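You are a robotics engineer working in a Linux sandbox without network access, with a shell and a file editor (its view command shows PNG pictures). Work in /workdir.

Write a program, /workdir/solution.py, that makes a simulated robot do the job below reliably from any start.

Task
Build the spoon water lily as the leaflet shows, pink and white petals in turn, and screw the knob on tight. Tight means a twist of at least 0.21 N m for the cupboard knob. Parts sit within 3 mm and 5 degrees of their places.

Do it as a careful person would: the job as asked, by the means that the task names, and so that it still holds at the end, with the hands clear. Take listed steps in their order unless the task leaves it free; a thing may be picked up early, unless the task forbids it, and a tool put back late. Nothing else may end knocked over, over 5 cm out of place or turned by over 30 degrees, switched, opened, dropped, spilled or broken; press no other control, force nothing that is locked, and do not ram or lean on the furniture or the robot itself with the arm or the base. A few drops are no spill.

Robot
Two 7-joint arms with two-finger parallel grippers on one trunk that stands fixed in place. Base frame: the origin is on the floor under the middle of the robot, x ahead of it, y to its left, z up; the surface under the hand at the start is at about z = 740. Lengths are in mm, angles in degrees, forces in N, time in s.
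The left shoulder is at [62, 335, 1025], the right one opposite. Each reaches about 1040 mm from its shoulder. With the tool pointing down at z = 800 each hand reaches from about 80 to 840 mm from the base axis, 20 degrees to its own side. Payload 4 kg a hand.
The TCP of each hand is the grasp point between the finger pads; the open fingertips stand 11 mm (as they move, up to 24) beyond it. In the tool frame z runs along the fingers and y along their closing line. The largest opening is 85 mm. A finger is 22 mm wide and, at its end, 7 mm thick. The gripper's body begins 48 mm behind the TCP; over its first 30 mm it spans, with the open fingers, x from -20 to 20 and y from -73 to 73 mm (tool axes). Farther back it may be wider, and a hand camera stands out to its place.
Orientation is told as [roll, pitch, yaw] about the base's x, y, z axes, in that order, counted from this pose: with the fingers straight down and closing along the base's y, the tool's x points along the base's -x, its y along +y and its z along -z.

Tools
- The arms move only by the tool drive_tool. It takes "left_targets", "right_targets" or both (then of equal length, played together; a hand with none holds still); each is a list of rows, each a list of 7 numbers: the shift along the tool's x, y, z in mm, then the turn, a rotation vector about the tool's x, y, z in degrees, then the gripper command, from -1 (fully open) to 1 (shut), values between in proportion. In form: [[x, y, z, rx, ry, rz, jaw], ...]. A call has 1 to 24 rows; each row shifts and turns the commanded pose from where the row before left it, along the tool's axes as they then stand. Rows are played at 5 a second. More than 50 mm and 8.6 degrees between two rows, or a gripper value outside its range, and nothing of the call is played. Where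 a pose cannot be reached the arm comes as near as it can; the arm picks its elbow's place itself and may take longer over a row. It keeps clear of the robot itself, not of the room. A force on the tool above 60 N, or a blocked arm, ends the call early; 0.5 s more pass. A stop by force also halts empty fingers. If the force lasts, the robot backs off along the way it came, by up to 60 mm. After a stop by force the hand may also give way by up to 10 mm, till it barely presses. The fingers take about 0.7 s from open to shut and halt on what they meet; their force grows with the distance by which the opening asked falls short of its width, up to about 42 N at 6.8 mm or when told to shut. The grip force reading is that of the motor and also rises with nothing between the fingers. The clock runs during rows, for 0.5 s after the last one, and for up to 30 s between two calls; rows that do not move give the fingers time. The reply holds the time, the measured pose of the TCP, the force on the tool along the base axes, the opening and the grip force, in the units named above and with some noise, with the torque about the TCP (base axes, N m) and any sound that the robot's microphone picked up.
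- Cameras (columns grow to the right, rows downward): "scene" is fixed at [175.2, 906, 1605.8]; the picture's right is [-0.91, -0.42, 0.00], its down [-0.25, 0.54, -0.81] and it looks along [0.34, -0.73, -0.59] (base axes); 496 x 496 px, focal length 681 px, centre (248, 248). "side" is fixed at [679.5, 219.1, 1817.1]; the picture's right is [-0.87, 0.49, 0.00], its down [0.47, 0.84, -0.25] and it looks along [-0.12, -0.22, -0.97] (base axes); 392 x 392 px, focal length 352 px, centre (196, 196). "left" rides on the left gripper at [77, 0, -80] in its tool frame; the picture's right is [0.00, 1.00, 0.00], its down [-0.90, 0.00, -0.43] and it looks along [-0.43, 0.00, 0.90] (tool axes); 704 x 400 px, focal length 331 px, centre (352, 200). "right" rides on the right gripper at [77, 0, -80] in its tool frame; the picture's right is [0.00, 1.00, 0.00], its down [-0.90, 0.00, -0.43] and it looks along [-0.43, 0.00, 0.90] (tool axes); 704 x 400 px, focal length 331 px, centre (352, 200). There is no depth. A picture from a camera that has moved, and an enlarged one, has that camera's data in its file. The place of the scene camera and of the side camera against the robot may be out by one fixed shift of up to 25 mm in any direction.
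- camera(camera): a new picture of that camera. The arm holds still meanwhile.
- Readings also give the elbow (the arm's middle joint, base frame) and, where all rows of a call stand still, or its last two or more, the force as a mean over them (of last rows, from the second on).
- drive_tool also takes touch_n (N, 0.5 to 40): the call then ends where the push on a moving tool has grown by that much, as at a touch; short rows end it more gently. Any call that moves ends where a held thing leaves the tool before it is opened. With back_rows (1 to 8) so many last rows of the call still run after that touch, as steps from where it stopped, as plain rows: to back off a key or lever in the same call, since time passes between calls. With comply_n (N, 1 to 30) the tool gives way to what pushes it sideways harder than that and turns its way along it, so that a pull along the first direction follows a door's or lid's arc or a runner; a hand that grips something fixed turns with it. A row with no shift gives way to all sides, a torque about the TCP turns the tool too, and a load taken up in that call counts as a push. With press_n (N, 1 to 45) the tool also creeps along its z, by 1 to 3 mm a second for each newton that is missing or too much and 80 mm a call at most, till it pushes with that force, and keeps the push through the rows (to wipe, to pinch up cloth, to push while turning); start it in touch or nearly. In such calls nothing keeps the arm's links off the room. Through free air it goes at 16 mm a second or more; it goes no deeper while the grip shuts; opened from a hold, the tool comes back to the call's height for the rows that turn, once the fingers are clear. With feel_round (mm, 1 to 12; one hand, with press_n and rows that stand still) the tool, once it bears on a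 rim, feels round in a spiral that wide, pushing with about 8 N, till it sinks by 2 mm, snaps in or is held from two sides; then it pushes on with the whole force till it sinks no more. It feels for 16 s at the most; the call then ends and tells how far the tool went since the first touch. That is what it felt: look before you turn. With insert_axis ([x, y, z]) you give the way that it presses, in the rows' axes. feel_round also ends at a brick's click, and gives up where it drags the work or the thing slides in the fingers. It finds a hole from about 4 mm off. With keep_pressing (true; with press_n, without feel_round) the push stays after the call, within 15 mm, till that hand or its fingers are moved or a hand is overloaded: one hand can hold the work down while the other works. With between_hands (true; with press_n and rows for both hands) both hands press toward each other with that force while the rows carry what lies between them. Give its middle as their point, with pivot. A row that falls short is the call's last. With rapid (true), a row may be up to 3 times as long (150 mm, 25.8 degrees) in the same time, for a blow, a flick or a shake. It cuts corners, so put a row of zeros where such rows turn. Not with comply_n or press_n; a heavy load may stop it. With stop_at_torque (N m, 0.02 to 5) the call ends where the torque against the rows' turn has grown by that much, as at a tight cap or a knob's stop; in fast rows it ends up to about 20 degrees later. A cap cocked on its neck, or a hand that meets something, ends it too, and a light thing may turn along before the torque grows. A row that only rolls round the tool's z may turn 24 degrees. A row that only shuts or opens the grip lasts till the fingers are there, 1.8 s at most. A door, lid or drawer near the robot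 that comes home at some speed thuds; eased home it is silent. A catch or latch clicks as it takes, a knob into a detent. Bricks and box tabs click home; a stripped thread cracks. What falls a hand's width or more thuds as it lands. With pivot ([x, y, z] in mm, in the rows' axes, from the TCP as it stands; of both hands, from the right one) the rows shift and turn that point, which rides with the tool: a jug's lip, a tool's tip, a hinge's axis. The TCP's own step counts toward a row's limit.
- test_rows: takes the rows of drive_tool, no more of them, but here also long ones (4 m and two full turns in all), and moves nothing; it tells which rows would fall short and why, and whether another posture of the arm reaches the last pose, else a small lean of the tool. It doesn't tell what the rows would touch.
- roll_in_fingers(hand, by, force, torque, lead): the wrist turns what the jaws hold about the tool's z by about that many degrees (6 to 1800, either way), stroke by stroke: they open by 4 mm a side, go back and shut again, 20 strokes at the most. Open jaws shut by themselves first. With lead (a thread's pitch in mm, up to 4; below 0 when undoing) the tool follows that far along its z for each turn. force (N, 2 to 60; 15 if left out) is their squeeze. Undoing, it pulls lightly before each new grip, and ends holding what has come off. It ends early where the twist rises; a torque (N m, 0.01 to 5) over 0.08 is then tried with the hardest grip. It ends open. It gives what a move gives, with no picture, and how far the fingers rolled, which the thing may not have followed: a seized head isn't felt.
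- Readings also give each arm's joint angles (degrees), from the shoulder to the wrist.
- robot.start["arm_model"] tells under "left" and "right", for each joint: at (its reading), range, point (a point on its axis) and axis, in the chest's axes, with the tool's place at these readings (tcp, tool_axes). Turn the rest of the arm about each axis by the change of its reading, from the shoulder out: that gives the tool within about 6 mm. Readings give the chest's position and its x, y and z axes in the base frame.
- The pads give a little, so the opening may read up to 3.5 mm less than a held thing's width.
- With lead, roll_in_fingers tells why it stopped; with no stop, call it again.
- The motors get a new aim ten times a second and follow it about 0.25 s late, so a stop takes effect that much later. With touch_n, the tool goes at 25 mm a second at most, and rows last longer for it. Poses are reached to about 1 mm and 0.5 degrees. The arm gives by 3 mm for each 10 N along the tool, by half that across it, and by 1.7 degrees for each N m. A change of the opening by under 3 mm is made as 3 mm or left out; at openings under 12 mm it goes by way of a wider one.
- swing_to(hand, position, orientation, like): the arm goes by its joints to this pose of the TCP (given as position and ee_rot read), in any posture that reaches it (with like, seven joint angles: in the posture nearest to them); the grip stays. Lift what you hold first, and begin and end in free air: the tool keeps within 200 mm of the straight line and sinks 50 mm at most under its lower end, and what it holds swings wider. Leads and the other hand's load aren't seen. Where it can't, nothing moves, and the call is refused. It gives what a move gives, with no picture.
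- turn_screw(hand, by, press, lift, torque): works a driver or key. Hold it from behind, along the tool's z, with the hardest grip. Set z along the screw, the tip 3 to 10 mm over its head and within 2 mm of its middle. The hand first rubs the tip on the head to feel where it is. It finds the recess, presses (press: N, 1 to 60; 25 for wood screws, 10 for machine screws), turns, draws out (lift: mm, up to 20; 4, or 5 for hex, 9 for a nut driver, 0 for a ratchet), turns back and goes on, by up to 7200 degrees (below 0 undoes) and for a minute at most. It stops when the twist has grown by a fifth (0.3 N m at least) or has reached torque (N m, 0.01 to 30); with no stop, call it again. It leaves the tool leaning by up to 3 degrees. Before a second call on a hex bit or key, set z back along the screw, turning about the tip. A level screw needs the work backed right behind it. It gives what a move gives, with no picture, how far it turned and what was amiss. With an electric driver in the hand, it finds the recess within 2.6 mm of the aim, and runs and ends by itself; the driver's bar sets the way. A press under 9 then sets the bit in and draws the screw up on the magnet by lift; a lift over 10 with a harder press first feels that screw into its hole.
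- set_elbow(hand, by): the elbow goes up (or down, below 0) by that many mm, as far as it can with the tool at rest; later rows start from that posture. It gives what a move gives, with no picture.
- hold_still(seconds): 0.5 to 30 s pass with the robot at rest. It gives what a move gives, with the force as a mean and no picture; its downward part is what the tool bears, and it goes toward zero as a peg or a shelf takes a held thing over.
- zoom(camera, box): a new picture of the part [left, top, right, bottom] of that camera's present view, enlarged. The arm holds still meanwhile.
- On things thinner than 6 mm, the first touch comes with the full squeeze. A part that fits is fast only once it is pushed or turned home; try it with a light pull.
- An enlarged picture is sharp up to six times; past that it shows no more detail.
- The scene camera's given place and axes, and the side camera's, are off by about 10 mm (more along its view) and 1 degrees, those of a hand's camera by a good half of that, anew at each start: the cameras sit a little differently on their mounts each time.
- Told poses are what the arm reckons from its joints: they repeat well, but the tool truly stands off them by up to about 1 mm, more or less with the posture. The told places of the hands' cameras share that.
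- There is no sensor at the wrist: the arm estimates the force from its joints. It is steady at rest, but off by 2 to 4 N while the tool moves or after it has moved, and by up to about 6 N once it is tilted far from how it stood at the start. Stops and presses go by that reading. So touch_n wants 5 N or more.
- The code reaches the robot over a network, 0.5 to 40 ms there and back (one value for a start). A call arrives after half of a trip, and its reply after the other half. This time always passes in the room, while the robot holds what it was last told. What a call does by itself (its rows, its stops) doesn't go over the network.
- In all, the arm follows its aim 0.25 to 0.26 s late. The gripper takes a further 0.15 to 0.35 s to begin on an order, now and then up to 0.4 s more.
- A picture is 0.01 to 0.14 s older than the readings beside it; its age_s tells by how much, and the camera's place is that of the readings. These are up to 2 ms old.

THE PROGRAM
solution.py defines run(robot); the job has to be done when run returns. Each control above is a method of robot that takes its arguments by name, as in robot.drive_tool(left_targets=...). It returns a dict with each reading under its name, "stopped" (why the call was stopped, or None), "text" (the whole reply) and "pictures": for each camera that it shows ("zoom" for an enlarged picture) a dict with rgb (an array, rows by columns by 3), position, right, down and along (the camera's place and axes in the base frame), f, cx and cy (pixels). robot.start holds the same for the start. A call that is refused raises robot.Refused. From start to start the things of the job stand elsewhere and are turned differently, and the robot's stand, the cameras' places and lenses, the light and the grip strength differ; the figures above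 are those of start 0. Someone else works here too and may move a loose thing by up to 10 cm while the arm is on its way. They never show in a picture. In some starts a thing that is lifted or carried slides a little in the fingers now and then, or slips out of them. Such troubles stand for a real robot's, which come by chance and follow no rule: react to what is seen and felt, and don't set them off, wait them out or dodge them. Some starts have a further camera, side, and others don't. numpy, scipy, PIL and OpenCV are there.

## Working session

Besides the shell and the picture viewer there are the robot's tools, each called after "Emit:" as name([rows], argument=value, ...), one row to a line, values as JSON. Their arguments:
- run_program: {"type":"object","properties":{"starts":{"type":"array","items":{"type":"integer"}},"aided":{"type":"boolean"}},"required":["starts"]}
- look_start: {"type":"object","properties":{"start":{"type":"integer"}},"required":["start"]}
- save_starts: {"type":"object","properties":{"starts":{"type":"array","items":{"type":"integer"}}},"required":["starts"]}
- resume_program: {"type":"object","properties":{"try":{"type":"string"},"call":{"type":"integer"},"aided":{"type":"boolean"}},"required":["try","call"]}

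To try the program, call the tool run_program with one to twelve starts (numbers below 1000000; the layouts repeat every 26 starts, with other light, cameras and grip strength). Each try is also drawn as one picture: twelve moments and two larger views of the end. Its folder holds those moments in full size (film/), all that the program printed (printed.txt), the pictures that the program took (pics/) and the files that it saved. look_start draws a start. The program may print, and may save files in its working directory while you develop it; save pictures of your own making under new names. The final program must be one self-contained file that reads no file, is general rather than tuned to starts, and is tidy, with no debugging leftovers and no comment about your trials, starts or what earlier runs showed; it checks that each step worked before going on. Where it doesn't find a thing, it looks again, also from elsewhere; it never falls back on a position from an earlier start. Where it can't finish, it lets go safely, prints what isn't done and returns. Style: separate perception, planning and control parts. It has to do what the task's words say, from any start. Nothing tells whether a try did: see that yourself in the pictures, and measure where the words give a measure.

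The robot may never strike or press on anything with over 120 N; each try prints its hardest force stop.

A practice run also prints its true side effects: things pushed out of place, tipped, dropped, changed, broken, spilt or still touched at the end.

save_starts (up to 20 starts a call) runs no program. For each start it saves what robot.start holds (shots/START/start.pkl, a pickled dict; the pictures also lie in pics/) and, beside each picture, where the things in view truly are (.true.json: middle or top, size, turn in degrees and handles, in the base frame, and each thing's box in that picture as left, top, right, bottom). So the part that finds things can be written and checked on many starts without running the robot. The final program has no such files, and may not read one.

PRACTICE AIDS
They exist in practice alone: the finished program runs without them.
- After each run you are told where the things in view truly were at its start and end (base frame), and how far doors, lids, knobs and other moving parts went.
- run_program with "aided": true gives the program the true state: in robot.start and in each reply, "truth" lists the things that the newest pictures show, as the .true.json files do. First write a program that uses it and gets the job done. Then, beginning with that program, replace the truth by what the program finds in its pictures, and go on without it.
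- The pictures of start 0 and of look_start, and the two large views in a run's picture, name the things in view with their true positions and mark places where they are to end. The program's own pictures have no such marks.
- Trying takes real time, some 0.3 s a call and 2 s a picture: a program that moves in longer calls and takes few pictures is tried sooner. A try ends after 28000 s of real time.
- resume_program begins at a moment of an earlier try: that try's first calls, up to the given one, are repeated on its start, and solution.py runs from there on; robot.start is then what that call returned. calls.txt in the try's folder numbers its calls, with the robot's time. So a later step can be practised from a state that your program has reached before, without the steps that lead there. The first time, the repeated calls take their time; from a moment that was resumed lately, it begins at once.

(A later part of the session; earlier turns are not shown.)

```bash
cd /workdir && cat src/d_find.py
```

```text
# ======================================================================================
# Perception: finding the things on the table
# ======================================================================================

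@dataclass
class Looks:
    """How a kind of thing shows from above and how it may lie."""
    count: int
    contrast: tuple             # the mix of light, red and yellow in which it stands out
    outline: tuple              # length and breadth
    red: tuple                  # its tones against the table's: least and most
    yellow: tuple
    turns: tuple = (0,)         # the turns against its outline that are worth a try
    rests: tuple = ((0, 0),)    # pitch, and height over the table
    hues: tuple = (-180, 180)   # the angle from red toward yellow
    topples: tuple = ()         # the pitches at which it may lie after a fall


FOUND, SURE = 0.5, 0.77         # the least score of a fit that counts as a find, and as beyond doubt
SPOON_WAYS = (0, -20, 20, 180, 160, 200), ((25, 0), (5, 15), (193.5, 0))
LOOKS = {
    "stand": Looks(1, (-0.5, 0, -1), (119, 119), (-0.35, 0.1), (-0.7, -0.08)),
    "long rack": Looks(1, (-0.2, 0, -1), (80, 230), (-0.3, 0.1), (-0.6, -0.05), (0, -4, 4)),
    "short rack": Looks(1, (-0.2, 0, -1), (80, 146), (-0.3, 0.1), (-0.6, -0.05), (0, -4, 4)),
    "tin": Looks(1, (0, -1, 0), (112, 112), (-2.0, -0.25), (-0.6, 0.4), (0, 6, 12)),
    "large hub": Looks(1, (0, 2.5, 1.5), (76, 76), (0.03, 0.45), (-0.1, 0.5), (0, 11, 22, 34), topples=(152, 180)),
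    "small hub": Looks(1, (0, 2.5, 1.5), (56, 56), (0.03, 0.45), (-0.1, 0.5), (0, 15, 30, 45), topples=(125, 180)),
    "disc": Looks(1, (0, 0, 1), (52, 52), (-0.2, 0.25), (0.05, 3.0), hues=(69, 135), topples=(180,)),
    "knob": Looks(1, (0, 0.8, 0.6), (32, 32), (0.1, 1.5), (0.1, 3.0), (0, 15, 30), topples=(59, 90, 180)),
    "pink spoon": Looks(4, (0, 1.3, -0.7), (55, 38), (0.12, 1.0), (-0.6, -0.05), *SPOON_WAYS),
    "white spoon": Looks(4, (0.5, 0, -1.6), (55, 38), (-0.25, 0.06), (-0.6, -0.05), *SPOON_WAYS),
    "teaspoon": Looks(6, (0, 0.4, -0.8), (41, 28), (0.0, 0.9), (-1.8, -0.35), *SPOON_WAYS),
}


@dataclass(eq=False)
class Thing:
    kind: str
    pose: np.ndarray
    score: float = 0.0

    @property
    def solid(self):
        return SHAPES[self.kind]

    @property
    def points(self):
        return place(self.pose, self.solid.points)

    @property
    def middle(self):
        return place(self.pose, self.solid.middle)

    @property
    def centre(self):
        return place(self.pose, centre_of(self.kind))


def gap_between(thing, pose):
    """How far the points of a thing are, at the most, from where this pose puts them."""
    return np.linalg.norm(place(pose, thing.solid.points) - thing.points, axis=1).max()


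class Grid:
    """Square cells over the table."""

    def __init__(self, low, high, cell):
        self.low, self.cell = np.array(low, float), cell
        self.shape = tuple(np.ceil((high - self.low) / cell).astype(int))

    def points(self, z):
        cells = np.indices(self.shape).transpose(1, 2, 0)
        return np.dstack([self.low + (cells + 0.5) * self.cell, np.full(self.shape, z)])

    def cells(self, points):
        return np.clip(((points[..., :2] - self.low) / self.cell).astype(int), 0, np.array(self.shape) - 1)


class TopView:
    """The tones that some views show, redrawn as from straight above."""

    CELL = 2.0

    def __init__(self, views, z=TABLE + 12):
        rim = np.vstack([view.at_height(corners(*zip((0, 0), view.size), [0])[:, :2], z) for view in views])
        low, high = np.clip([rim.min(0)[:2], rim.max(0)[:2]], *ROOM)
        self.points = Grid(low, high + 4 * self.CELL, self.CELL).points(z)
        total, count = 0.0, 0
        for view in views:
            seen = view.overlooks(self.points)
            total, count = total + (view.tones(self.points) - view.table_tones) * seen[..., None], count + seen
        self.tones = (total / np.maximum(count, 1)[..., None]).astype(np.float32)
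        self.seen = cv2.erode((count > 0).astype(np.uint8), np.ones((5, 5), np.uint8))

    def match(self, contrast, line, angles, blur):
        """The best places and turns for a line that has more of the contrast on its left."""
        blur /= self.CELL
        slopes = np.stack(np.gradient(cv2.GaussianBlur(self.tones @ np.float32(contrast), (0, 0), blur)))
        slopes *= self.seen / np.sqrt((slopes ** 2).sum(0) + (0.035 / blur) ** 2)
        responses = []
        for angle in angles:
            turned = place(turn(Z, angle), line) / self.CELL
            spots, index = along_segments(turned[:-1], turned[1:], 0.5)
            inward = np.cross(Z, unit(np.diff(turned, axis=0)))[index] / len(index)
            reach = int(np.abs(spots).max()) + 2
            kernels = np.zeros((2 * reach + 1, 2 * reach + 1, 3), np.float32)
            np.add.at(kernels, tuple((spots[:, :2].round().astype(int) + reach).T), inward)
            responses.append(sum(cv2.filter2D(slopes[k], -1, kernels[..., k], borderType=cv2.BORDER_CONSTANT)
                                 for k in (0, 1)))
        best, which = np.max(responses, axis=0), np.argmax(responses, axis=0)
        peaks = np.argwhere((best == cv2.dilate(best, np.ones((21, 21), np.uint8))) & (best > 0.4))
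        peaks = sorted(map(tuple, peaks), key=lambda cell: -best[cell])
        return [(self.points[cell], angles[which[cell]]) for cell in peaks]

    def spot(self, kind):
        looks = LOOKS[kind]
        if "rack" in kind:
            line, angles = corners([-1, 1], [-1, 1], [0])[[0, 2, 3, 1, 0]], range(0, 180, 5)
        else:
            line, angles = ring(1, 0)[[*range(32), 0]], range(0, 180, 15 if "spoon" in kind else 180)
        return self.match(looks.contrast, line * [*looks.outline, 0] / 2, angles, min(looks.outline) / 18)


def hub_for(kind):
    return "small hub" if kind == "teaspoon" else "large hub"


def centre_of(kind):
    """The point of a thing that lies in the middle of its outline."""
    solid = SHAPES[kind]
    return solid.bowl[:3, 3] if isinstance(solid, Spoon) else solid.middle * [1, 1, 0] + 12 * Z


def resting_pose(kind, turned, height, view, point):
    """The pose of a thing so turned and so high over the table that the view shows it at that point."""
    pose = shift(0, 0, height - height_over_table(kind, turned)) @ turned
    centre = place(pose, centre_of(kind))
    return shift(view.at_height(view.project(point), centre[2]) - centre) @ pose


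def lying_poses(kind, view, point, angle):
    """The usual ways in which a thing lies."""
    return [resting_pose(kind, turn(Z, angle + extra) @ turn(Y, pitch), height, view, point)
            for (pitch, height), extra in itertools.product(LOOKS[kind].rests, LOOKS[kind].turns)]


def toppled_poses(kind, view, point):
    """The ways in which a round part may lie after a fall."""
    looks = LOOKS[kind]
    return [resting_pose(kind, turn(Z, angle) @ turn(Y, pitch), 0, view, point)
            for pitch in looks.topples for angle in (looks.turns if pitch == 180 else range(0, 360, 30))]


def tumbled_poses(spoon):
    """Poses of a spoon with its bowl where it seems to be, tipped every way."""
    return [shift(spoon.centre) @ turn(Z, heading(spoon.pose[:, 0]) + angle) @ turn(Y, pitch) @ turn(X, roll)
            @ inverse(spoon.solid.bowl) for angle in (0, 180) for pitch in (-25, 5, 35) for roll in range(0, 360, 45)]


def has_colour(kind, pose, view):
    looks = LOOKS[kind]
    inside = ring(1, 0, 16) * [*looks.outline, 0] * 0.3 + centre_of(kind)
    _, red, yellow = np.median(view.tones(place(pose, inside)[None])[0], axis=0) - view.table_tones
    return all(least < value < most for value, (least, most) in (
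        (red, looks.red), (yellow, looks.yellow), (heading([red, yellow]), looks.hues)))


def as_obstacles(things):
    return [(thing.solid, thing.pose) for thing in things]


def height_over_table(kind, pose):
    return place(pose, SHAPES[kind].points)[:, 2].min() - TABLE


def settled(kind, pose):
    """The pose of a lying thing, freed of what can only be an error of measurement."""
    if "spoon" not in kind and tilt_of(pose) < 8:
        pose = shift(pose[:3, 3]) @ turn(Z, heading(pose[:, 0]))
    return raised(pose, max(-height_over_table(kind, pose), 0))


def is_toppled(thing):
    return tilt_of(thing.pose) > (90 if "spoon" in thing.kind else 20)


def lying_slack(thing, doubt):
    """How far off a lying thing may be: spoons and toppled parts can lie askew, all else lies flat."""
    askew = "spoon" in thing.kind or is_toppled(thing)
    return doubt * np.array([1, 1, 1, 1.2, 1.5, 2] if askew else [2, 2, 0.4, 0.15, 0.15, 2])


def fit_lying(kind, guesses, views, blurs, others, former=None):
    """The likeliest way in which a loose thing lies: not in the table, rather upright than not,
    and rather as it was thought to lie."""
    def doubt(pose):
        return (0.005 * max(-3 - height_over_table(kind, pose), 0) + 0.04 * (tilt_of(pose) > 90)
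                + (0.02 if former and gap_between(former, pose) > 8 else 0))

    blurs, slack = (SHAPES[kind].radius / 11, *blurs), lying_slack(Thing(kind, guesses[0]), 4)
    fit = best_fit(SHAPES[kind], guesses, views, slack, blurs, as_obstacles(others), doubt=doubt)
    return Thing(kind, settled(kind, fit.pose), fit.score)


def or_toppled(thing, seen_in, views, blurs, others):
    """A round part as it has been fitted, or toppled if that suits the views better."""
    guesses = toppled_poses(thing.kind, seen_in, thing.centre)
    other = fit_lying(thing.kind, guesses, views, blurs, others) if guesses else thing
    return other if other.score > thing.score + 0.03 else thing


def refit_lying(thing, seen_in, views, blurs, others):
    """The same for a thing that one view has shown at about its place."""
    guesses = lying_poses(thing.kind, seen_in, thing.centre, heading(thing.pose[:, 0]))
    seen = fit_lying(thing.kind, guesses + [thing.pose], views, blurs, others, thing if len(views) == 1 else None)
    if "spoon" in thing.kind and seen.score < SURE:
        other = fit_lying(thing.kind, tumbled_poses(seen), views, blurs, others)
        seen = other if other.score > seen.score + 0.05 else seen
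    return or_toppled(seen, seen_in, views, blurs, others)


def stands_in_line(thing, point, view):
    back = inverse(thing.pose)
    return thing.solid.hides(place(back, [point - 30 * unit(view.eye - point)]), place(back, view.eye))[0]


def sightings(view, kinds, known):
    """Loose things of these kinds in a view, other than the known things."""
    top, blurs, found = TopView([view]), (2, 1.2, 0.8, 0.5), []
    for kind in kinds:
        covers = [thing for thing in known if "rack" not in thing.kind or "rack" in kind]
        spots = ((point, angle) for point, angle in top.spot(kind)
                 if not any(stands_in_line(thing, point, view) for thing in covers))
        guesses = (lying_poses(kind, view, *spot) for spot in spots)
        likely = (poses for poses in guesses if has_colour(kind, poses[0], view))
        for poses in itertools.islice(likely, LOOKS[kind].count + 3):
            thing = fit_lying(kind, poses, [view], blurs, covers)
            found.append(thing if thing.score > SURE else or_toppled(thing, view, [view], blurs, covers))
    return [(thing, view) for thing in found if thing.score > FOUND]


def same_place(a, b):
    """Whether two sightings must be of one thing."""
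    if ("rack" in a.kind) != ("rack" in b.kind):
        return False
    return np.linalg.norm((a.centre - b.centre)[:2]) < 0.35 * (LOOKS[a.kind].outline[1] + LOOKS[b.kind].outline[1])


def merged(found, views, known):
    """The best sightings, as many of each kind as are still missing, fitted to all views at once."""
    chosen = []
    for thing, view in sorted(found, key=lambda sighting: -sighting[0].score):
        have = known + [other for other, _ in chosen]
        if (sum(other.kind == thing.kind for other in have) < LOOKS[thing.kind].count
                and not any(same_place(thing, other) for other, _ in chosen)):
            chosen.append((thing, view))
    return [refit_lying(thing, view, [view for view in views if view.frames(thing.points).any()], (2.5, 1.5, 1),
                        known + [other for other, _ in chosen if other is not thing]) for thing, view in chosen]


def find_leaflet(views):
    edge = np.array([[0.0, 210, 0], [0, -210, 0]])
    guesses = [shift(*point[:2], TABLE) @ turn(Z, angle) @ shift(0, aside, 0)
               for point, angle in TopView(views).match((0, 0, -1), edge, range(-40, 41, 2), 3)[:8]
               for aside in (-30, 0, 30)]
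    fit = guesses and best_fit(SHAPES["leaflet"], guesses, views, [15, 30, 3, 0.5, 2, 4], (10, 5, 3, 2))
    return [Thing("leaflet", fit.pose, fit.score)] if fit and fit.score > FOUND else []


def largest_patch(mask):
    _, labels, stats, _ = cv2.connectedComponentsWithStats(mask.astype(np.uint8))
    return labels == 1 + stats[1:, cv2.CC_STAT_AREA].argmax()


def opened(mask, size):
    return cv2.morphologyEx(mask.astype(np.uint8), cv2.MORPH_OPEN, np.ones((size, size), np.uint8)) > 0


class Ground:
    """The bare table, and how high walls and unknown things may stand on it."""

    TALLEST, WALL = 200, 1000
    FITTINGS = (90, 1380)       # how far they may stand out from a wall, and from what height on
    SURELY_FREE = (790, 510)    # the space ahead and to each side that the robot stands in

    def __init__(self):
        self.grid = Grid(*ROOM, 5.0)
        self.heights, self.edges, self.walls = np.zeros(self.grid.shape, np.float32), None, None

    def enclose(self, walls):
        self.walls = np.array(walls, float)
        self.heights[(self.grid.points(0)[..., :2] @ self.walls[:, :2].T + self.walls[:, 2] > 0).any(2)] = self.WALL

    def glance(self, views):
        """Till the table is measured, the arms keep to as much of its breadth as these views show."""
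        (ahead, aside), points = self.SURELY_FREE, self.grid.points(TABLE)
        seen = points[opened(self.seen_bare(views, points), 9)][:, 1]
        self.enclose([[1, 0, -ahead]] + [[0, side, -np.max(side * seen - 25, initial=aside)] for side in (-1, 1)])

    def measure(self, views, things):
        points = self.grid.points(TABLE)
        bare = largest_patch(opened(self.seen_bare(views, points), 3))
        self.edges = ConvexHull(points[bare][:, :2]).equations
        beyond = self.beyond_edges(points)
        doubtful = ~bare & (beyond.max(2) < -15)
        doubtful[doubtful] = np.any([view.shows(points[doubtful], as_obstacles(things), 8.0) for view in views], axis=0)
        unknown = opened(doubtful, 3)
        self.heights[:] = 0
        for height in range(10, self.TALLEST + 1, 10):
            self.heights[unknown] = height
            unknown &= ~self.seen_bare(views, points + height * Z)
        self.enclose(self.edges[self.edges[:, 2] < -450])

    def room_by_walls(self, points):
        """How far points are from the space along the walls in which hooks and rails may hang."""
        depth, lowest = self.FITTINGS
        aside = -(points[..., :2] @ self.walls[:, :2].T + self.walls[:, 2]).max(-1) - depth
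        return np.hypot(np.maximum(aside, 0), np.maximum(lowest - points[..., 2], 0))

    def explain(self, thing):
        """What stood unknown at the place of a newly found thing was that thing."""
        near = np.linalg.norm((self.grid.points(0) - thing.middle)[..., :2], axis=2) < thing.solid.radius + 25
        self.heights[near & (self.heights < self.WALL)] = 0

    def unknown_places(self):
        """The middles of the unknown things, the nearest to the robot first."""
        middles = cv2.connectedComponentsWithStats(((0 < self.heights) & (self.heights < self.WALL)).astype(np.uint8))[3]
        points = [np.r_[self.grid.low + (middle[::-1] + 0.5) * self.grid.cell, TABLE] for middle in middles[1:]]
        return sorted(points, key=np.linalg.norm)

    def beyond_edges(self, points):
        return points[..., :2] @ self.edges[:, :2].T + self.edges[:, 2]

    def inset(self, points):
        """How far points are from the table's nearest edge."""
        return -self.beyond_edges(points).max(-1)

    @staticmethod
    def seen_bare(views, points):
        """Whether in some view the line of sight through each point ends on the table."""
        return np.any([view.overlooks(points) & view.shows_wood(points) for view in views], axis=0)
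```

```bash
cd /workdir && sed -n 1,330p src/f_plan.py
```

```text
# ======================================================================================
# Planning: room for the hand
# ======================================================================================

def surface_points(piece, spacing):
    points = [piece.points]
    for a, b, c in piece.points[ConvexHull(piece.points).simplices]:
        count = int(np.linalg.norm([a - b, b - c, c - a], axis=1).max() / spacing) + 1
        u, v = np.nonzero(np.add.outer(range(count + 1), range(count + 1)) <= count)
        points.append(a + np.outer(u / count, b - a) + np.outer(v / count, c - a))
    points = np.vstack(points)
    return points[np.unique((points / spacing).round(), axis=0, return_index=True)[1]]


@functools.cache
def hand_points(opening, coarse=False):
    """Points all over the hand; they lie closest at the fingertips."""
    points = []
    for piece in fingers_solid(opening).pieces + HAND_BODY.pieces:
        spacing = 20.0 if coarse else np.interp(piece.middle[2], [-200, -40, 0], [10, 6, 2.5])
        points += [piece.points, surface_points(piece, spacing)]
    return np.vstack(points).astype(np.float32)


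def forearm_points(joints):
    """Points under the forearm, for each set of joint places."""
    axis = np.linspace(joints[:, 3], joints[:, 5], 4, axis=1)
    return (axis[:, :, None] + corners([-30, 30], [-30, 30], [-40])).reshape(len(joints), -1, 3)


MAP = Grid(*ROOM, 1.0)


@functools.lru_cache(maxsize=200)
def relief(kind, pose):
    """The height of a thing over the cells that it covers: a window of the map for each piece."""
    pose, windows = np.reshape(pose, (4, 4)), []
    for piece in SHAPES[kind].pieces:
        points = place(pose, piece.points)
        first, last = MAP.cells(points.min(0)), MAP.cells(points.max(0)) + 1
        cells = Grid(MAP.low + first, MAP.low + last, 1.0).points(0.0)
        planes = piece.planes @ inverse(pose)
        upward = np.where(np.abs(planes[:, 2]) < 1e-6, 1e-6, planes[:, 2])
        levels = -(cells @ planes[:, :3].T + planes[:, 3]) / upward
        top, bottom = levels[..., upward > 0].min(2), levels[..., upward < 0].max(2)
        windows.append((tuple(map(slice, first, last)), np.where(top > bottom, top - TABLE, 0)))
    return windows


class Heights:
    """How high things stand over each cell of the table. A hand that is clear of these heights
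    can go straight up."""

    NONE, TIGHT, FAIR, ROOMY, WIDE = (0, -0.5), (1, 0.8), (3, 2.0), (7, 4.0), (30, 20.0)  # margins: aside, above
    CROWDING = ((ROOMY, 0.0), (FAIR, 0.4), (TIGHT, 1.2), (NONE, 8.0))

    def __init__(self, ground, things):
        self.top = cv2.resize(ground.heights, MAP.shape[::-1], interpolation=cv2.INTER_NEAREST)
        for thing in things:
            for window, heights in relief(thing.kind, tuple(thing.pose.flat)):
                np.maximum(self.top[window], heights, out=self.top[window])
        self.grown = {}

    def with_margin(self, margin):
        if margin not in self.grown:
            sideways, upward = margin
            shape = cv2.MORPH_ELLIPSE if 1 < sideways < 5 else cv2.MORPH_RECT
            top = cv2.dilate(self.top, cv2.getStructuringElement(shape, (2 * sideways + 1,) * 2))
            self.grown[margin] = TABLE + np.where(top > 0, top + upward, 1.0)
        return self.grown[margin]

    def room(self):
        """How far each cell is from anything that stands on the table."""
        return cv2.distanceTransform((self.top == 0).astype(np.uint8), cv2.DIST_L2, 5)

    def clears(self, points, margin):
        """Whether all points along the last but one axis are free."""
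        cells = MAP.cells(points)
        return (points[..., 2] > self.with_margin(margin)[cells[..., 0], cells[..., 1]]).all(-1)

    def crowding(self, tools, points):
        """For each tool pose: 0 with room to spare, more with less room, and inf with none."""
        costs = []
        for tool in np.asarray(tools, np.float32):
            placed = points @ tool[:3, :3].T + tool[:3, 3]
            costs.append(next((cost for margin, cost in self.CROWDING if self.clears(placed, margin)), np.inf))
        return np.array(costs, float)


# ======================================================================================
# Planning: ways to hold the parts, and their seats
# ======================================================================================

@dataclass(eq=False)
class Grasp:
    tool: np.ndarray            # in the thing's frame
    width: float
    opening: float              # on the way in
    cost: float
    firm: bool = True           # good for building the part in
    axial: bool = False         # the fingers slide on along their own length, not from above

    def backed(self, tool, distance):
        return tool @ shift(0, 0, -distance) if self.axial else raised(tool, distance)


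def pinch(point, width, pitch, past, roll=0.0):
    """Both tool poses that close along y with the fingertips some way past a point."""
    lean = shift(point) @ turn(X, roll) @ turn(Y, pitch)
    return [lean @ turn(Z, side) @ TOOL_DOWN @ shift(0, 0, past - fingertip(width)) for side in (0, 180)]


def spoon_grasps(spoon):
    """By the stem for the slot; only to move a spoon, also askew, by the bend, the tang or the bowl."""
    width, (length, breadth) = spoon.width, spoon.bowl_size
    usual, opening, grasps = 0.85 * width - 1, width + 8, []
    for along, pitch, roll in itertools.product(usual + np.array([-2, 0, 1.5, 3.5, 6]), range(-60, 61, 5),
                                                (0, -15, 15, -30, 30)):
        firm = roll == 0 and -30 <= pitch <= 45
        if firm or (along == usual and pitch % 10 == 0):
            cost = abs(pitch - 5) / 50 + abs(along - usual) / 15 + abs(roll) / 12
            grasps += [Grasp(tool, width, opening, cost, firm)
                       for tool in pinch(place(spoon.stem, along * X), width, pitch, 3.5 + abs(roll) / 9, roll)]
    for along, pitch, roll in itertools.product((-8, -5, 0), range(-70, 61, 10), (0, -20, 20)):
        grasps += [Grasp(tool, width, opening, 0.4 + abs(pitch) / 100 + abs(roll) / 12 + (along < -6), False)
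                   for tool in pinch(place(spoon.stem, along * X), width, pitch, 5.5 - along / 3 + abs(roll) / 9, roll)]
    for pitch in range(130, 300, 5):
        grasps += [Grasp(tool, width, opening, 0.5, False) for tool in pinch(8 * Z, width, pitch, 4.0)]
    pads = surface_points(Convex(corners([-11, 11], [-width, width], fingertip(width) - np.array([0, 40]))), 2.0)
    grasps = [grasp for grasp in grasps if spoon.pieces[-1].distance(place(grasp.tool, pads)).min() > -0.3]
    for pitch in range(-45, 30, 10):
        grasps += [Grasp(tool, breadth, breadth + 8, 2.5 + abs(pitch + 15) / 30, False)
                   for tool in pinch(place(spoon.bowl, -0.06 * length * X), breadth, pitch, 5.0)]
    return grasps


def round_grasps(width, depth, turns, firm_lean=30):
    """Across a round part, with the lowest corner of the pads at about that depth."""
    grasps = []
    for angle, lean in itertools.product(turns, range(-40, 41, 10)):
        aside = np.clip(lean / 4, -6, 6)
        point = (depth + (11 - abs(aside)) * abs(np.sin(np.radians(lean)))) * Z
        tool = turn(Z, angle) @ pinch(point, width, lean, 0.0)[0] @ shift(aside, 0, 0)
        grasps.append(Grasp(tool, width, width + 12, abs(lean) / 40, abs(lean) <= firm_lean))
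    return grasps


def righting_grasps(width, height, turns):
    """Across a round part from any side, to set it upright again."""
    return [Grasp(turn(Z, angle) @ pinch(height * Z, width, lean, past)[0] @ shift(aside, 0, 0), width,
                  min(width + 12, WIDEST), 1 + abs(wrap(lean)) / 40 + abs(aside) / 16 - past / 10, False)
            for angle, lean, past, aside in itertools.product(turns, range(48, 314, 5), (2, 6), (-8, 0, 8))]


def rod_grasps():
    """As low as the parts on the rod allow."""
    return [Grasp(turn(Z, angle) @ pinch(height * Z, 6, lean, 0.0)[0], 6.0, 18.0, height / 50 + abs(lean) / 40, False)
            for angle, height, lean in itertools.product(range(0, 360, 30), (51, 62, 75, 101, 104), (0, -10, 10))]


def rack_grasps(length):
    return [Grasp(turn(Z, 90) @ tool, 80.0, WIDEST, abs(along) / 100 + abs(lean) / 30, False)
            for along, lean in itertools.product(np.linspace(12 - length / 2, length / 2 - 12, 9), (0, -20, 20))
            for tool in pinch([along, 0, 10], 80, lean, 0.0)]


def tin_grasps():
    """By the sloping wall."""
    return [Grasp(turn(Z, angle) @ shift(50.4, 0, 9.0) @ turn(Y, 33.0) @ TOOL_DOWN @ turn(Z, side)
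                  @ shift(0, 0, -fingertip(9)), 4.0, 12.0, 0.0, axial=True)
            for angle in range(0, 360, 18) for side in (-90, 90)]


@functools.cache
def grasps_of(kind):
    if "spoon" in kind:
        return spoon_grasps(SHAPES[kind])
    around, lobes = range(0, 360, 30), range(0, 360, 45)
    return {"tin": tin_grasps,
            "large hub": lambda: round_grasps(30, 23, around, 20) + righting_grasps(76, 10, around),
            "small hub": lambda: round_grasps(24, 29, around) + righting_grasps(56, 10, around),
            "disc": lambda: round_grasps(52, 4.5, around, 20) + righting_grasps(52, 6, around),
            "knob": lambda: round_grasps(31, 10, lobes, 0) + righting_grasps(31, 15.5, lobes),
            "stand": rod_grasps,
            "long rack": lambda: rack_grasps(230),
            "short rack": lambda: rack_grasps(146)}[kind]()


def firm_grasps(kind):
    return [grasp for grasp in grasps_of(kind) if grasp.firm]


def pushers(thing, way, level):
    """Ways to set the shut fingers down behind a spoon's bowl or bend, at a height over the table.
    Their leading edge must be too low to ride over what it meets."""
    tips = corners([-11, 11], [-7, 7], [fingertip(0)])
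    leans = np.vstack([np.zeros(3), *(ring(angle, 0, 8) for angle in (9, 18, 36, 52))])
    across, grasps = np.cross(Z, way), []
    for aim, aside in itertools.product([thing.centre, place(thing.pose, thing.solid.bend * Z)], (0, -7, 7)):
        points = thing.points[thing.points[:, 2] > TABLE + level + 1] - (aim + aside * across) * [1, 1, 0]
        points = points[np.abs(points @ across) < 13]
        if not len(points):
            continue
        first = (points @ way).min()
        met = points[points @ way < first + 10, 2].max()
        for lean, yaw in itertools.product(leans, range(0, 360, 90)):
            tool = turn(lean) @ turn(Z, heading(way) + yaw) @ TOOL_DOWN
            foot = place(tool, tips)
            spot = aim + (aside - (foot @ across).mean()) * across + (first - 6 - (foot @ way).max()) * way
            tool[:3, 3] = *spot[:2], TABLE + level - foot[:, 2].min()
            if place(tool, tips)[np.argsort(foot @ way)[2:], 2].max() < met - 2:
                cost = np.linalg.norm(lean) / 30 + abs(aside) / 12 + (0.3 if yaw % 180 == 0 else 0)
                grasps.append(Grasp(inverse(thing.pose) @ tool, 0.0, 0.0, cost, False))
    return grasps


@dataclass(eq=False)
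class Seat:
    """Where a part is to end; it comes straight down to there from some height."""
    pose: np.ndarray
    rise: float
    entry: float = 0.0          # the height at which it begins to go in
    base: Thing = None          # the thing that takes it
    slot: int = None
    cost: float = 0.0


STEPS = (["stand"], ["tin"], ["large hub"], ["pink spoon", "white spoon"], ["small hub"], ["teaspoon"],
         ["disc"], ["knob"])
PARTS = sum(STEPS, [])
SPOONS = [kind for kind in PARTS if "spoon" in kind]
STACK = {"tin": 22.0, "large hub": 24.0, "small hub": 56.0, "disc": 89.7, "knob": 109.0}
KNOB_TRAVEL, KNOB_LEAD = 6.0, 1.0
SLOT_DEPTHS = {"large hub": 16.0, "small hub": 14.3}


def slot_seat(hub, slot):
    depth = SLOT_DEPTHS[hub.kind]
    return Seat(hub.pose @ hub.solid.slots[slot] @ shift(0, 0, -depth), 40.0, depth, hub, slot)


def slot_of(spoon, hub):
    return int(np.argmin([np.linalg.norm((hub.pose @ slot - spoon.pose)[:3, 3]) for slot in hub.solid.slots]))


def seats_for(kind, world):
    """The places in the lily that may take a part now."""
    if "spoon" in kind:
        hub, = world.built(hub_for(kind))
        taken = {slot_of(spoon, hub): spoon.kind for spoon in world.lily
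                 if "spoon" in spoon.kind and hub_for(spoon.kind) == hub.kind}
        return [slot_seat(hub, slot) for slot in range(len(hub.solid.slots)) if slot not in taken and (
            kind == "teaspoon" or all(((slot - other) % 2 == 0) == (kind == its) for other, its in taken.items()))]
    stand, = world.built("stand")
    first = 0.0
    if kind == "small hub":
        hub, = world.built("large hub")
        first = heading((hub.pose @ hub.solid.slots[slot_of(world.built("white spoon")[0], hub)])[:, 0])
    entry = ROD_TOP - STACK[kind]
    return [Seat(shift(stand.pose[:3, 3] + STACK[kind] * Z) @ turn(Z, first + angle), entry + 12, entry, stand)
            for angle in range(0, 360, 30)]


# ======================================================================================
# Planning: which hand takes which part, and where it puts it
# ======================================================================================

PARKED = {"left": np.array([300.0, 380, 960]), "right": np.array([300.0, -380, 960])}
LILY_PULLS = np.vstack([ring(length, 0, 12) for length in (25, 45, 70, 100, 130)])


@dataclass
class Pick:
    hand: str
    thing: Thing
    grasp: Grasp
    seats: list                 # where the thing is wanted
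    direct: bool                # or else it is first put down somewhere better
    cost: float
    pull: np.ndarray = None     # if given, the thing is not lifted but dragged by this much


class Planner:
    """Costs are small numbers for easy moves, and inf for what can't be done."""

    STEEPEST = 64.0             # the tool's greatest lean
    RACK_PLAY = 32.0            # how far a rack may be moved in all
    WORKABLE, PUSH, DETOUR, SHOVE = 3.0, 4.5, 6.0, 6.0

    def __init__(self, world, arms):
        self.world, self.arms = world, arms
        self.failures = {hand: [] for hand in arms}     # tool poses at which something went wrong
        self.lily_costs = {}

    def heights(self, *without):
        return Heights(self.world.ground, self.world.others(*without))

    def final_heights(self, *without):
        """The same, with the lily as large as it will be."""
        finished = [Thing("finished lily", thing.pose) for thing in self.world.things if thing.kind == "stand"]
        return Heights(self.world.ground, self.world.others(*without) + finished)

    def lasting_heights(self):
        """The same, without the lily and its parts."""
        return self.heights(*self.world.lily, *self.world.lying(*PARTS))

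    def reach(self, hand, paths, heights):
        """Postures along short paths of the tool, and their strain."""
        arm = self.arms[hand]
        postures, strain = arm.postures_along(paths)
        joints = arm.forward(np.nan_to_num(postures[:, -1]))[1]
        ends = np.stack([joints[:, 5], np.asarray(paths)[:, -1, :3, 3]], 1)
        other = PARKED["left" if hand == "right" else "right"]
        free = (heights.clears(forearm_points(joints), Heights.WIDE)
                & (np.linalg.norm((ends - other)[..., :2], axis=2) > 230).all(1))
        return postures, np.where(free, strain, np.inf)

    def descents(self, tools, openings, rise, heights, rolls=(0,), hands=None):
        """The cost, for each hand and tool pose, of coming straight down to it and rolling there."""
        tools, openings = np.asarray(tools), np.broadcast_to(openings, len(tools))
        costs = np.full((len(self.arms), len(tools)), np.inf)
        upright = np.flatnonzero(-tools[:, 2, 2] > np.cos(np.radians(self.STEEPEST)))
        paths = np.stack([shift(0, 0, rise) @ tools @ turn(Z, rolls[0])] + [tools @ turn(Z, roll) for roll in rolls], 1)
        for row, hand in enumerate(self.arms):
            if len(upright) and hand in (hands or self.arms):
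                costs[row, upright] = self.reach(hand, paths[upright], heights)[1]
            for failure in self.failures[hand]:
```

```bash
cd /workdir && sed -n 331,600p src/f_plan.py
```

```text
                gaps = (tools - failure) / [1, 1, 1, 40]
                costs[row] += (np.linalg.norm(gaps, axis=(1, 2)) < 0.4) + (np.linalg.norm(gaps[..., 3], axis=1) < 0.6)
        for k in np.flatnonzero(np.isfinite(costs).any(0)):
            lean = angle_between(tools[k, :3, 2], -Z)
            costs[:, k] += heights.crowding(paths[k, 1:], hand_points(round(openings[k]))).max() + (lean / 70) ** 4
        return costs

    def pick_costs(self, thing, grasps, heights):
        """By hand and grasp."""
        pose = settled(thing.kind, thing.pose)
        tools, openings = [pose @ grasp.tool for grasp in grasps], [grasp.opening for grasp in grasps]
        return self.descents(tools, openings, 35.0, heights) + [grasp.cost for grasp in grasps]

    def seat_costs(self, kind, grasps, seats, heights, hands=None):
        """By hand, grasp and seat."""
        tools = [seat.pose @ grasp.tool for grasp in grasps for seat in seats]
        openings = np.repeat([grasp.width for grasp in grasps], len(seats))
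        rolls = (-45, 0, 45) if kind == "knob" and seats[0].base else (0,)
        costs = self.descents(tools, openings, seats[0].rise, heights, rolls, hands)
        return costs.reshape(len(self.arms), len(grasps), len(seats)) + [seat.cost for seat in seats]

    def best_seat(self, hand, load, width, seats):
        """The easiest of these seats for a thing as it is held, if it can be brought to any."""
        costs = self.seat_costs(load.kind, [Grasp(inverse(load.pose), width, width, 0.0)], seats, self.heights(), [hand])
        return seats[costs.min(0).argmin()] if np.isfinite(costs.min()) else None

    def pick_cost(self, hand, thing, grasp):
        return self.pick_costs(thing, [grasp], self.heights(thing))[list(self.arms).index(hand), 0]

    def lily_cost(self, pull=np.zeros(3)):
        """The cost of the hardest place for a petal, if the lily were moved by so much."""
        stand = shift(pull) @ self.world.lily[0].pose
        cell = tuple((stand[:2, 3] / 6).round())
        if cell not in self.lily_costs:
            heights, grasps, self.lily_costs[cell] = self.lasting_heights(), firm_grasps("teaspoon"), np.inf
            if heights.clears(place(stand, ring(112, 55)), Heights.FAIR):
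                hubs = [raised(stand, STACK["small hub"]) @ turn(Z, angle) for angle in range(0, 360, 15)]
                seats = [slot_seat(Thing("small hub", hub), 0) for hub in hubs]
                costs = self.seat_costs("teaspoon", grasps, seats, heights).min(0)
                self.lily_costs[cell] = (costs.T + [grasp.cost for grasp in grasps]).min(1).max()
        return self.lily_costs[cell]

    def stand_pick(self):
        """The next move to get the lily to where the hands can work all round it; None if it is there,
        or can't be brought there."""
        if self.lily_cost() < self.WORKABLE:
            return None
        pulls = [pull for pull in LILY_PULLS if pull[0] < 1 and self.lily_cost(pull) < self.WORKABLE]
        return self.lily_move(sorted(pulls, key=lambda pull: self.lily_cost(pull) + np.linalg.norm(pull) / 60), 0.0)

    def lily_move(self, pulls, cost, spared=None):
        """The first of these moves of the lily that can be made, or the clearing of its way; or None."""
        stand, lasting = self.world.lily[0], self.lasting_heights()
        outline = place(stand.pose, np.vstack([ring(60, 2, 90), ring(105, 46, 60)]))
        for pull in pulls:
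            swept = (outline + np.linspace(8 * unit(pull), pull, 8)[:, None]).reshape(-1, 3)
            if lasting.clears(swept, Heights.TIGHT) and self.lily_cost(pull) < max(self.WORKABLE, self.lily_cost()):
                blocking = [thing for thing in self.world.lying(*PARTS) if thing is not spared
                            and not Heights(self.world.ground, [thing]).clears(swept, Heights.FAIR)]
                pick = (self.detour(blocking[0], [], False) if blocking
                        else self.drag_by(stand, grasps_of("stand"), pull, cost, self.world.lily))
                if pick:
                    return pick
        return None

    def clearing_pick(self):
        """A way to move a part aside that the petals would hem in; or None."""
        for thing in self.world.lying(*PARTS):
            if np.linalg.norm(thing.middle - self.world.lily[0].middle) < 200:
                now, then = (self.pick_costs(thing, firm_grasps(thing.kind), heights(thing)).min()
                             for heights in (self.heights, self.final_heights))
                pick = (then > now + 0.8 or then > 3) and self.detour(thing, [])
                if pick:
                    return pick
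        return None

    def next_pick(self, kinds, busy):
        """The best part of these kinds to take next, so that the later ones can be placed as well."""
        things = self.world.lying(*kinds)
        grasps = firm_grasps(kinds[0])
        allowed = {kind: seats_for(kind, self.world) for kind in kinds}
        seats = list({(seat.slot if seat.slot is not None else seat): seat
                      for kind in kinds for seat in allowed[kind]}.values())
        placing = self.seat_costs(kinds[0], grasps, seats, self.heights())
        change = np.array([0.0 if hand == busy else 0.3 for hand in self.arms])[:, None]
        totals = np.array([(self.pick_costs(thing, grasps, self.heights(thing)) + change)[..., None] + placing
                           for thing in things])
        direct = totals.min((1, 2))
        costs = np.minimum(direct, np.minimum(placing.min((0, 1)), 100) + self.DETOUR)
        pairs = self.assignment(things, seats, allowed, costs)
        for row, column in sorted(pairs, key=lambda pair: costs[pair]):
            if direct[row, column] == costs[row, column]:
                hand, grasp = np.unravel_index(totals[row, ..., column].argmin(), placing.shape[:2])
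                return Pick(list(self.arms)[hand], things[row], grasps[grasp], [seats[column]], True, costs[row, column])
            wanted = [seats[column]] if seats[column].slot is not None else seats
            pick = self.detour(things[row], wanted)
            if pick:
                return pick
        return None

    @staticmethod
    def assignment(things, seats, allowed, costs):
        """Pairs of a part and a seat. Petals of two colours may begin at the even or the odd slots."""
        options = []
        for parity in (0, 1):
            fitting = np.array([[seat.slot is None or (
                seat.slot in [other.slot for other in allowed[thing.kind]]
                and (len(allowed) == 1 or (seat.slot % 2 == parity) == (thing.kind == "pink spoon")))
                for seat in seats] for thing in things])
            table = np.where(fitting, costs, 1e4)
            pairs = list(zip(*linear_sum_assignment(table)))
            options.append((sum(table[pair] for pair in pairs), [pair for pair in pairs if fitting[pair]]))
        return min(options)[1]

    def free_spots(self, radius, heights, count=4):
        """Bare places of the table that both hands reach well."""
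        room = heights.room[::10, ::10]
        points = Grid(*ROOM, 10.0).points(TABLE) - [4.5, 4.5, 0]
        merit = np.minimum(room, radius + 60) - 0.2 * np.linalg.norm(points[..., :2] - [480, 0], axis=2)
        merit[(room < radius + 10) | (self.world.ground.inset(points) < 130)] = -np.inf
        spots = []
        while len(spots) < count and np.isfinite(merit.max()):
            spots.append(points[np.unravel_index(merit.argmax(), merit.shape)])
            merit[np.linalg.norm(points - spots[-1], axis=2) < 110] = -np.inf
        return spots

    def rests(self, kind, tips, grasps, wanted, moved):
        """Ways to put a part down, with what it then costs to bring it to a wanted seat by one of the grasps.
        Let go with any of the tips, it comes to lie with the first one."""
        placing = np.zeros((len(self.arms), len(grasps)))
        if wanted:
            placing = self.seat_costs(kind, grasps, wanted, self.heights(moved)).min(2)
        useful = np.unique(np.argsort(placing + [grasp.cost for grasp in grasps], axis=1)[:, :12])
        heights, seats = self.final_heights(moved), []
        for spot, angle in itertools.product(self.free_spots(SHAPES[kind].radius, heights), range(0, 360, 45)):
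            poses = [turn(Z, angle) @ tip for tip in tips]
            poses = [shift(*(spot - place(pose, SHAPES[kind].middle))[:2], -height_over_table(kind, pose)) @ pose
                     for pose in poses]
            picking = self.pick_costs(Thing(kind, poses[0]), [grasps[k] for k in useful], heights)
            cost = (picking + placing[:, useful]).min()
            seats += [Seat(pose, 35.0, cost=cost + angle_between(pose[:3, 2], poses[0][:3, 2]) / 20) for pose in poses]
        return seats

    def resting_seats(self, kind, wanted, moved=None):
        """First the ways to lay a part down upright. Then for a spoon upside down and ready to be turned over,
        and for a round part so askew that it falls upright, or a knob onto its side."""
        def pitched(*pitches):
            return [turn(Y, pitch) for pitch in pitches]

        tips = pitched(25, 5, 50, 72, 88) if "spoon" in kind else pitched(0)
        upright = self.rests(kind, tips, firm_grasps(kind), wanted, moved)
        yield upright
        if "spoon" in kind:
            from_behind = [grasp for grasp in grasps_of(kind) if (turn(Y, 193.5) @ grasp.tool)[2, 2] < -0.55]
            yield self.rests(kind, pitched(193.5, 170, 215), from_behind, upright[3:80:5] + upright[4:80:5], moved)
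        else:
            spins = range(0, 360, 45 if kind == "knob" else 30)
            tips += [tip @ turn(Z, spin) for tip in pitched(20, 45, 56, 61, 66, 72) for spin in spins]
            yield self.rests(kind, tips, firm_grasps(kind), wanted, moved)

    def detour(self, thing, wanted, may_shove=True):
        """The best way to move a part that can't be brought to its seat as it lies; or None."""
        grasps = grasps_of(thing.kind)
        picking = self.pick_costs(thing, grasps, self.heights(thing))
        picks = self.relays(thing, picking, wanted)
        hemmed_in = not picks or (picking - [grasp.cost for grasp in grasps]).min() > 2
        if "spoon" in thing.kind and (hemmed_in or picking.min() > 1.5):
            picks += self.pushes(thing)
        if hemmed_in and may_shove and all(pick.cost > self.SHOVE for pick in picks):
            picks += self.shoves(thing)
        return min(picks, key=lambda pick: pick.cost, default=None)

    def shoves(self, thing):
        """Ways to move a neighbour away from a part that it hems in: the lily, a rack or another part."""
        def gap(group, pull=np.zeros(3)):
            cells = MAP.cells(thing.points[::3] - pull)
            return rooms[group][cells[:, 0], cells[:, 1]].min()

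        groups = [tuple(self.world.lily)] + [(other,) for other in self.world.loose if other is not thing]
        rooms = {group: Heights(Ground(), group).room for group in groups
                 if np.linalg.norm(group[0].middle - thing.middle) < 230}
        picks = []
        for group in (group for group in rooms if gap(group) < 45):
            other, freed = group[0], self.pick_costs(thing, grasps_of(thing.kind), self.heights(thing, *group)).min()
            cost = self.SHOVE + min(freed, 6) / 2
            if other.kind == "stand":
                away = [pull for pull in LILY_PULLS if gap(group, pull) > gap(group) + 15]
                away.sort(key=lambda pull: 0.2 * np.linalg.norm(pull) - min(gap(group, pull), 60))
                pick = self.lily_move(away, cost - 2, thing)
            elif "rack" in other.kind:
                away = [pull for pull in ring(25, 0, 12) if gap(group, pull) > gap(group) + 12]
                pick = self.rack_move(other, sorted(away, key=lambda pull: -gap(group, pull)), cost - 1)
            else:
                pick = self.detour(other, [], False)
            picks += [replace(pick, cost=max(pick.cost, cost))] if pick else []
        return picks

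    def rack_move(self, rack, pulls, cost):
        """The first of these small moves of a rack that can be made; or None."""
        others = self.heights(rack, *self.world.lying(*SPOONS), *self.world.lily[1:])
        outline = place(rack.pose, surface_points(rack.solid.pieces[0], 8.0) * [1, 1, 0] + 2 * Z)
        allowed = (pull for pull in pulls if np.linalg.norm(self.world.moved[rack.kind] + pull) < self.RACK_PLAY
                   and others.clears(outline + pull, Heights.TIGHT))
        return next(filter(None, (self.drag_by(rack, grasps_of(rack.kind), pull, cost) for pull in allowed)), None)

    def relays(self, thing, picking, wanted):
        """For each hand the best way to take a part and put it down better."""
        grasps, heights, picks = grasps_of(thing.kind), self.heights(thing), []
        for rests in self.resting_seats(thing.kind, wanted, thing) if np.isfinite(picking.min()) else []:
            for row, hand in enumerate(self.arms):
                best = [k for k in np.argsort(picking[row]) if np.isfinite(picking[row, k])]
                for some in (best[first:first + 10] for first in range(0, len(best), 10)):
                    placing = self.seat_costs(thing.kind, [grasps[k] for k in some], rests, heights, [hand])
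                    costs = picking[row, some] + placing[row].min(1)
                    if np.isfinite(costs.min()):
                        picks.append(Pick(hand, thing, grasps[some[costs.argmin()]], wanted, False, costs.min()))
                        break
            if picks:
                break
        return picks

    def pushes(self, thing):
        """Ways to push a spoon that is hemmed in over the table, to where it has more room."""
        def merit(pull):
            cells = MAP.cells(spine + pull)
            return (min(room[cells[:, 0], cells[:, 1]].min(), 55) - 0.1 * np.linalg.norm(pull) - 0.05 * pull[0]
                    + 0.3 * min(self.world.ground.inset(thing.centre + pull) - 130, 0))

        def is_free(pull):
            return low.clears(spine + np.linspace(10 * unit(pull), pull, 20)[:, None], Heights.NONE).all()

        bend = place(thing.pose, thing.solid.bend * Z)
        spine = np.vstack([np.linspace(bend, thing.centre + 0.3 * (thing.centre - bend), 6),
                           place(thing.pose, [2, 0, thing.solid.bend / 2])])
        spine[:, 2] = np.maximum(spine[:, 2] + 2, TABLE + 8)
        room = self.final_heights(thing).room
        low, picks = self.heights(*self.world.lying(*SPOONS), *self.world.lily[1:]), []
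        pulls = [max(filter(is_free, np.outer((30, 50, 75, 100, 130), way)), key=merit, default=0 * way)
                 for way in ring(1, 0, 32)]
        for pull in sorted(pulls, key=merit, reverse=True):
            cost = self.PUSH + (50 - merit(pull)) / 25
            if merit(pull) > merit(0 * pull) + 3 and all(cost + 0.5 < pick.cost for pick in picks):
                grasps = [grasp for level in (2.0, RACK_HEIGHT + 2) for grasp in pushers(thing, unit(pull), level)]
                picks += filter(None, [grasps and self.drag_by(thing, grasps, pull + 6 * unit(pull), cost)])
        return picks

    def drag_by(self, thing, grasps, pull, cost, riders=()):
        """The best of these grasps for one pull or push; or None."""
        heights, opening = self.heights(thing, *riders), grasps[0].opening
        tools, body = thing.pose @ np.array([grasp.tool for grasp in grasps]), hand_points(round(opening))
        crowding = self.heights(thing if opening else None).crowding(tools, body)
        for share in np.linspace(1, 0, 7):
            free = crowding < 5
            crowding[free] = np.maximum(crowding[free], heights.crowding(shift(share * pull) @ tools[free], body))
        costs = crowding + [cost + grasp.cost for grasp in grasps]
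        best = [k for k in np.argsort(costs)[:60] if crowding[k] < 5]
        if not best:
            return None
        strains = [self.descents(ends, opening, 35.0, heights) - heights.crowding(ends, body)
                   for ends in (tools[best], shift(pull) @ tools[best])]
        costs = costs[best] + np.mean(strains, axis=0)
        hand, grasp = np.unravel_index(costs.argmin(), costs.shape)
        if np.isfinite(costs.min()):
            return Pick(list(self.arms)[hand], thing, grasps[best[grasp]], [], False, costs.min(), pull)
        return None
```

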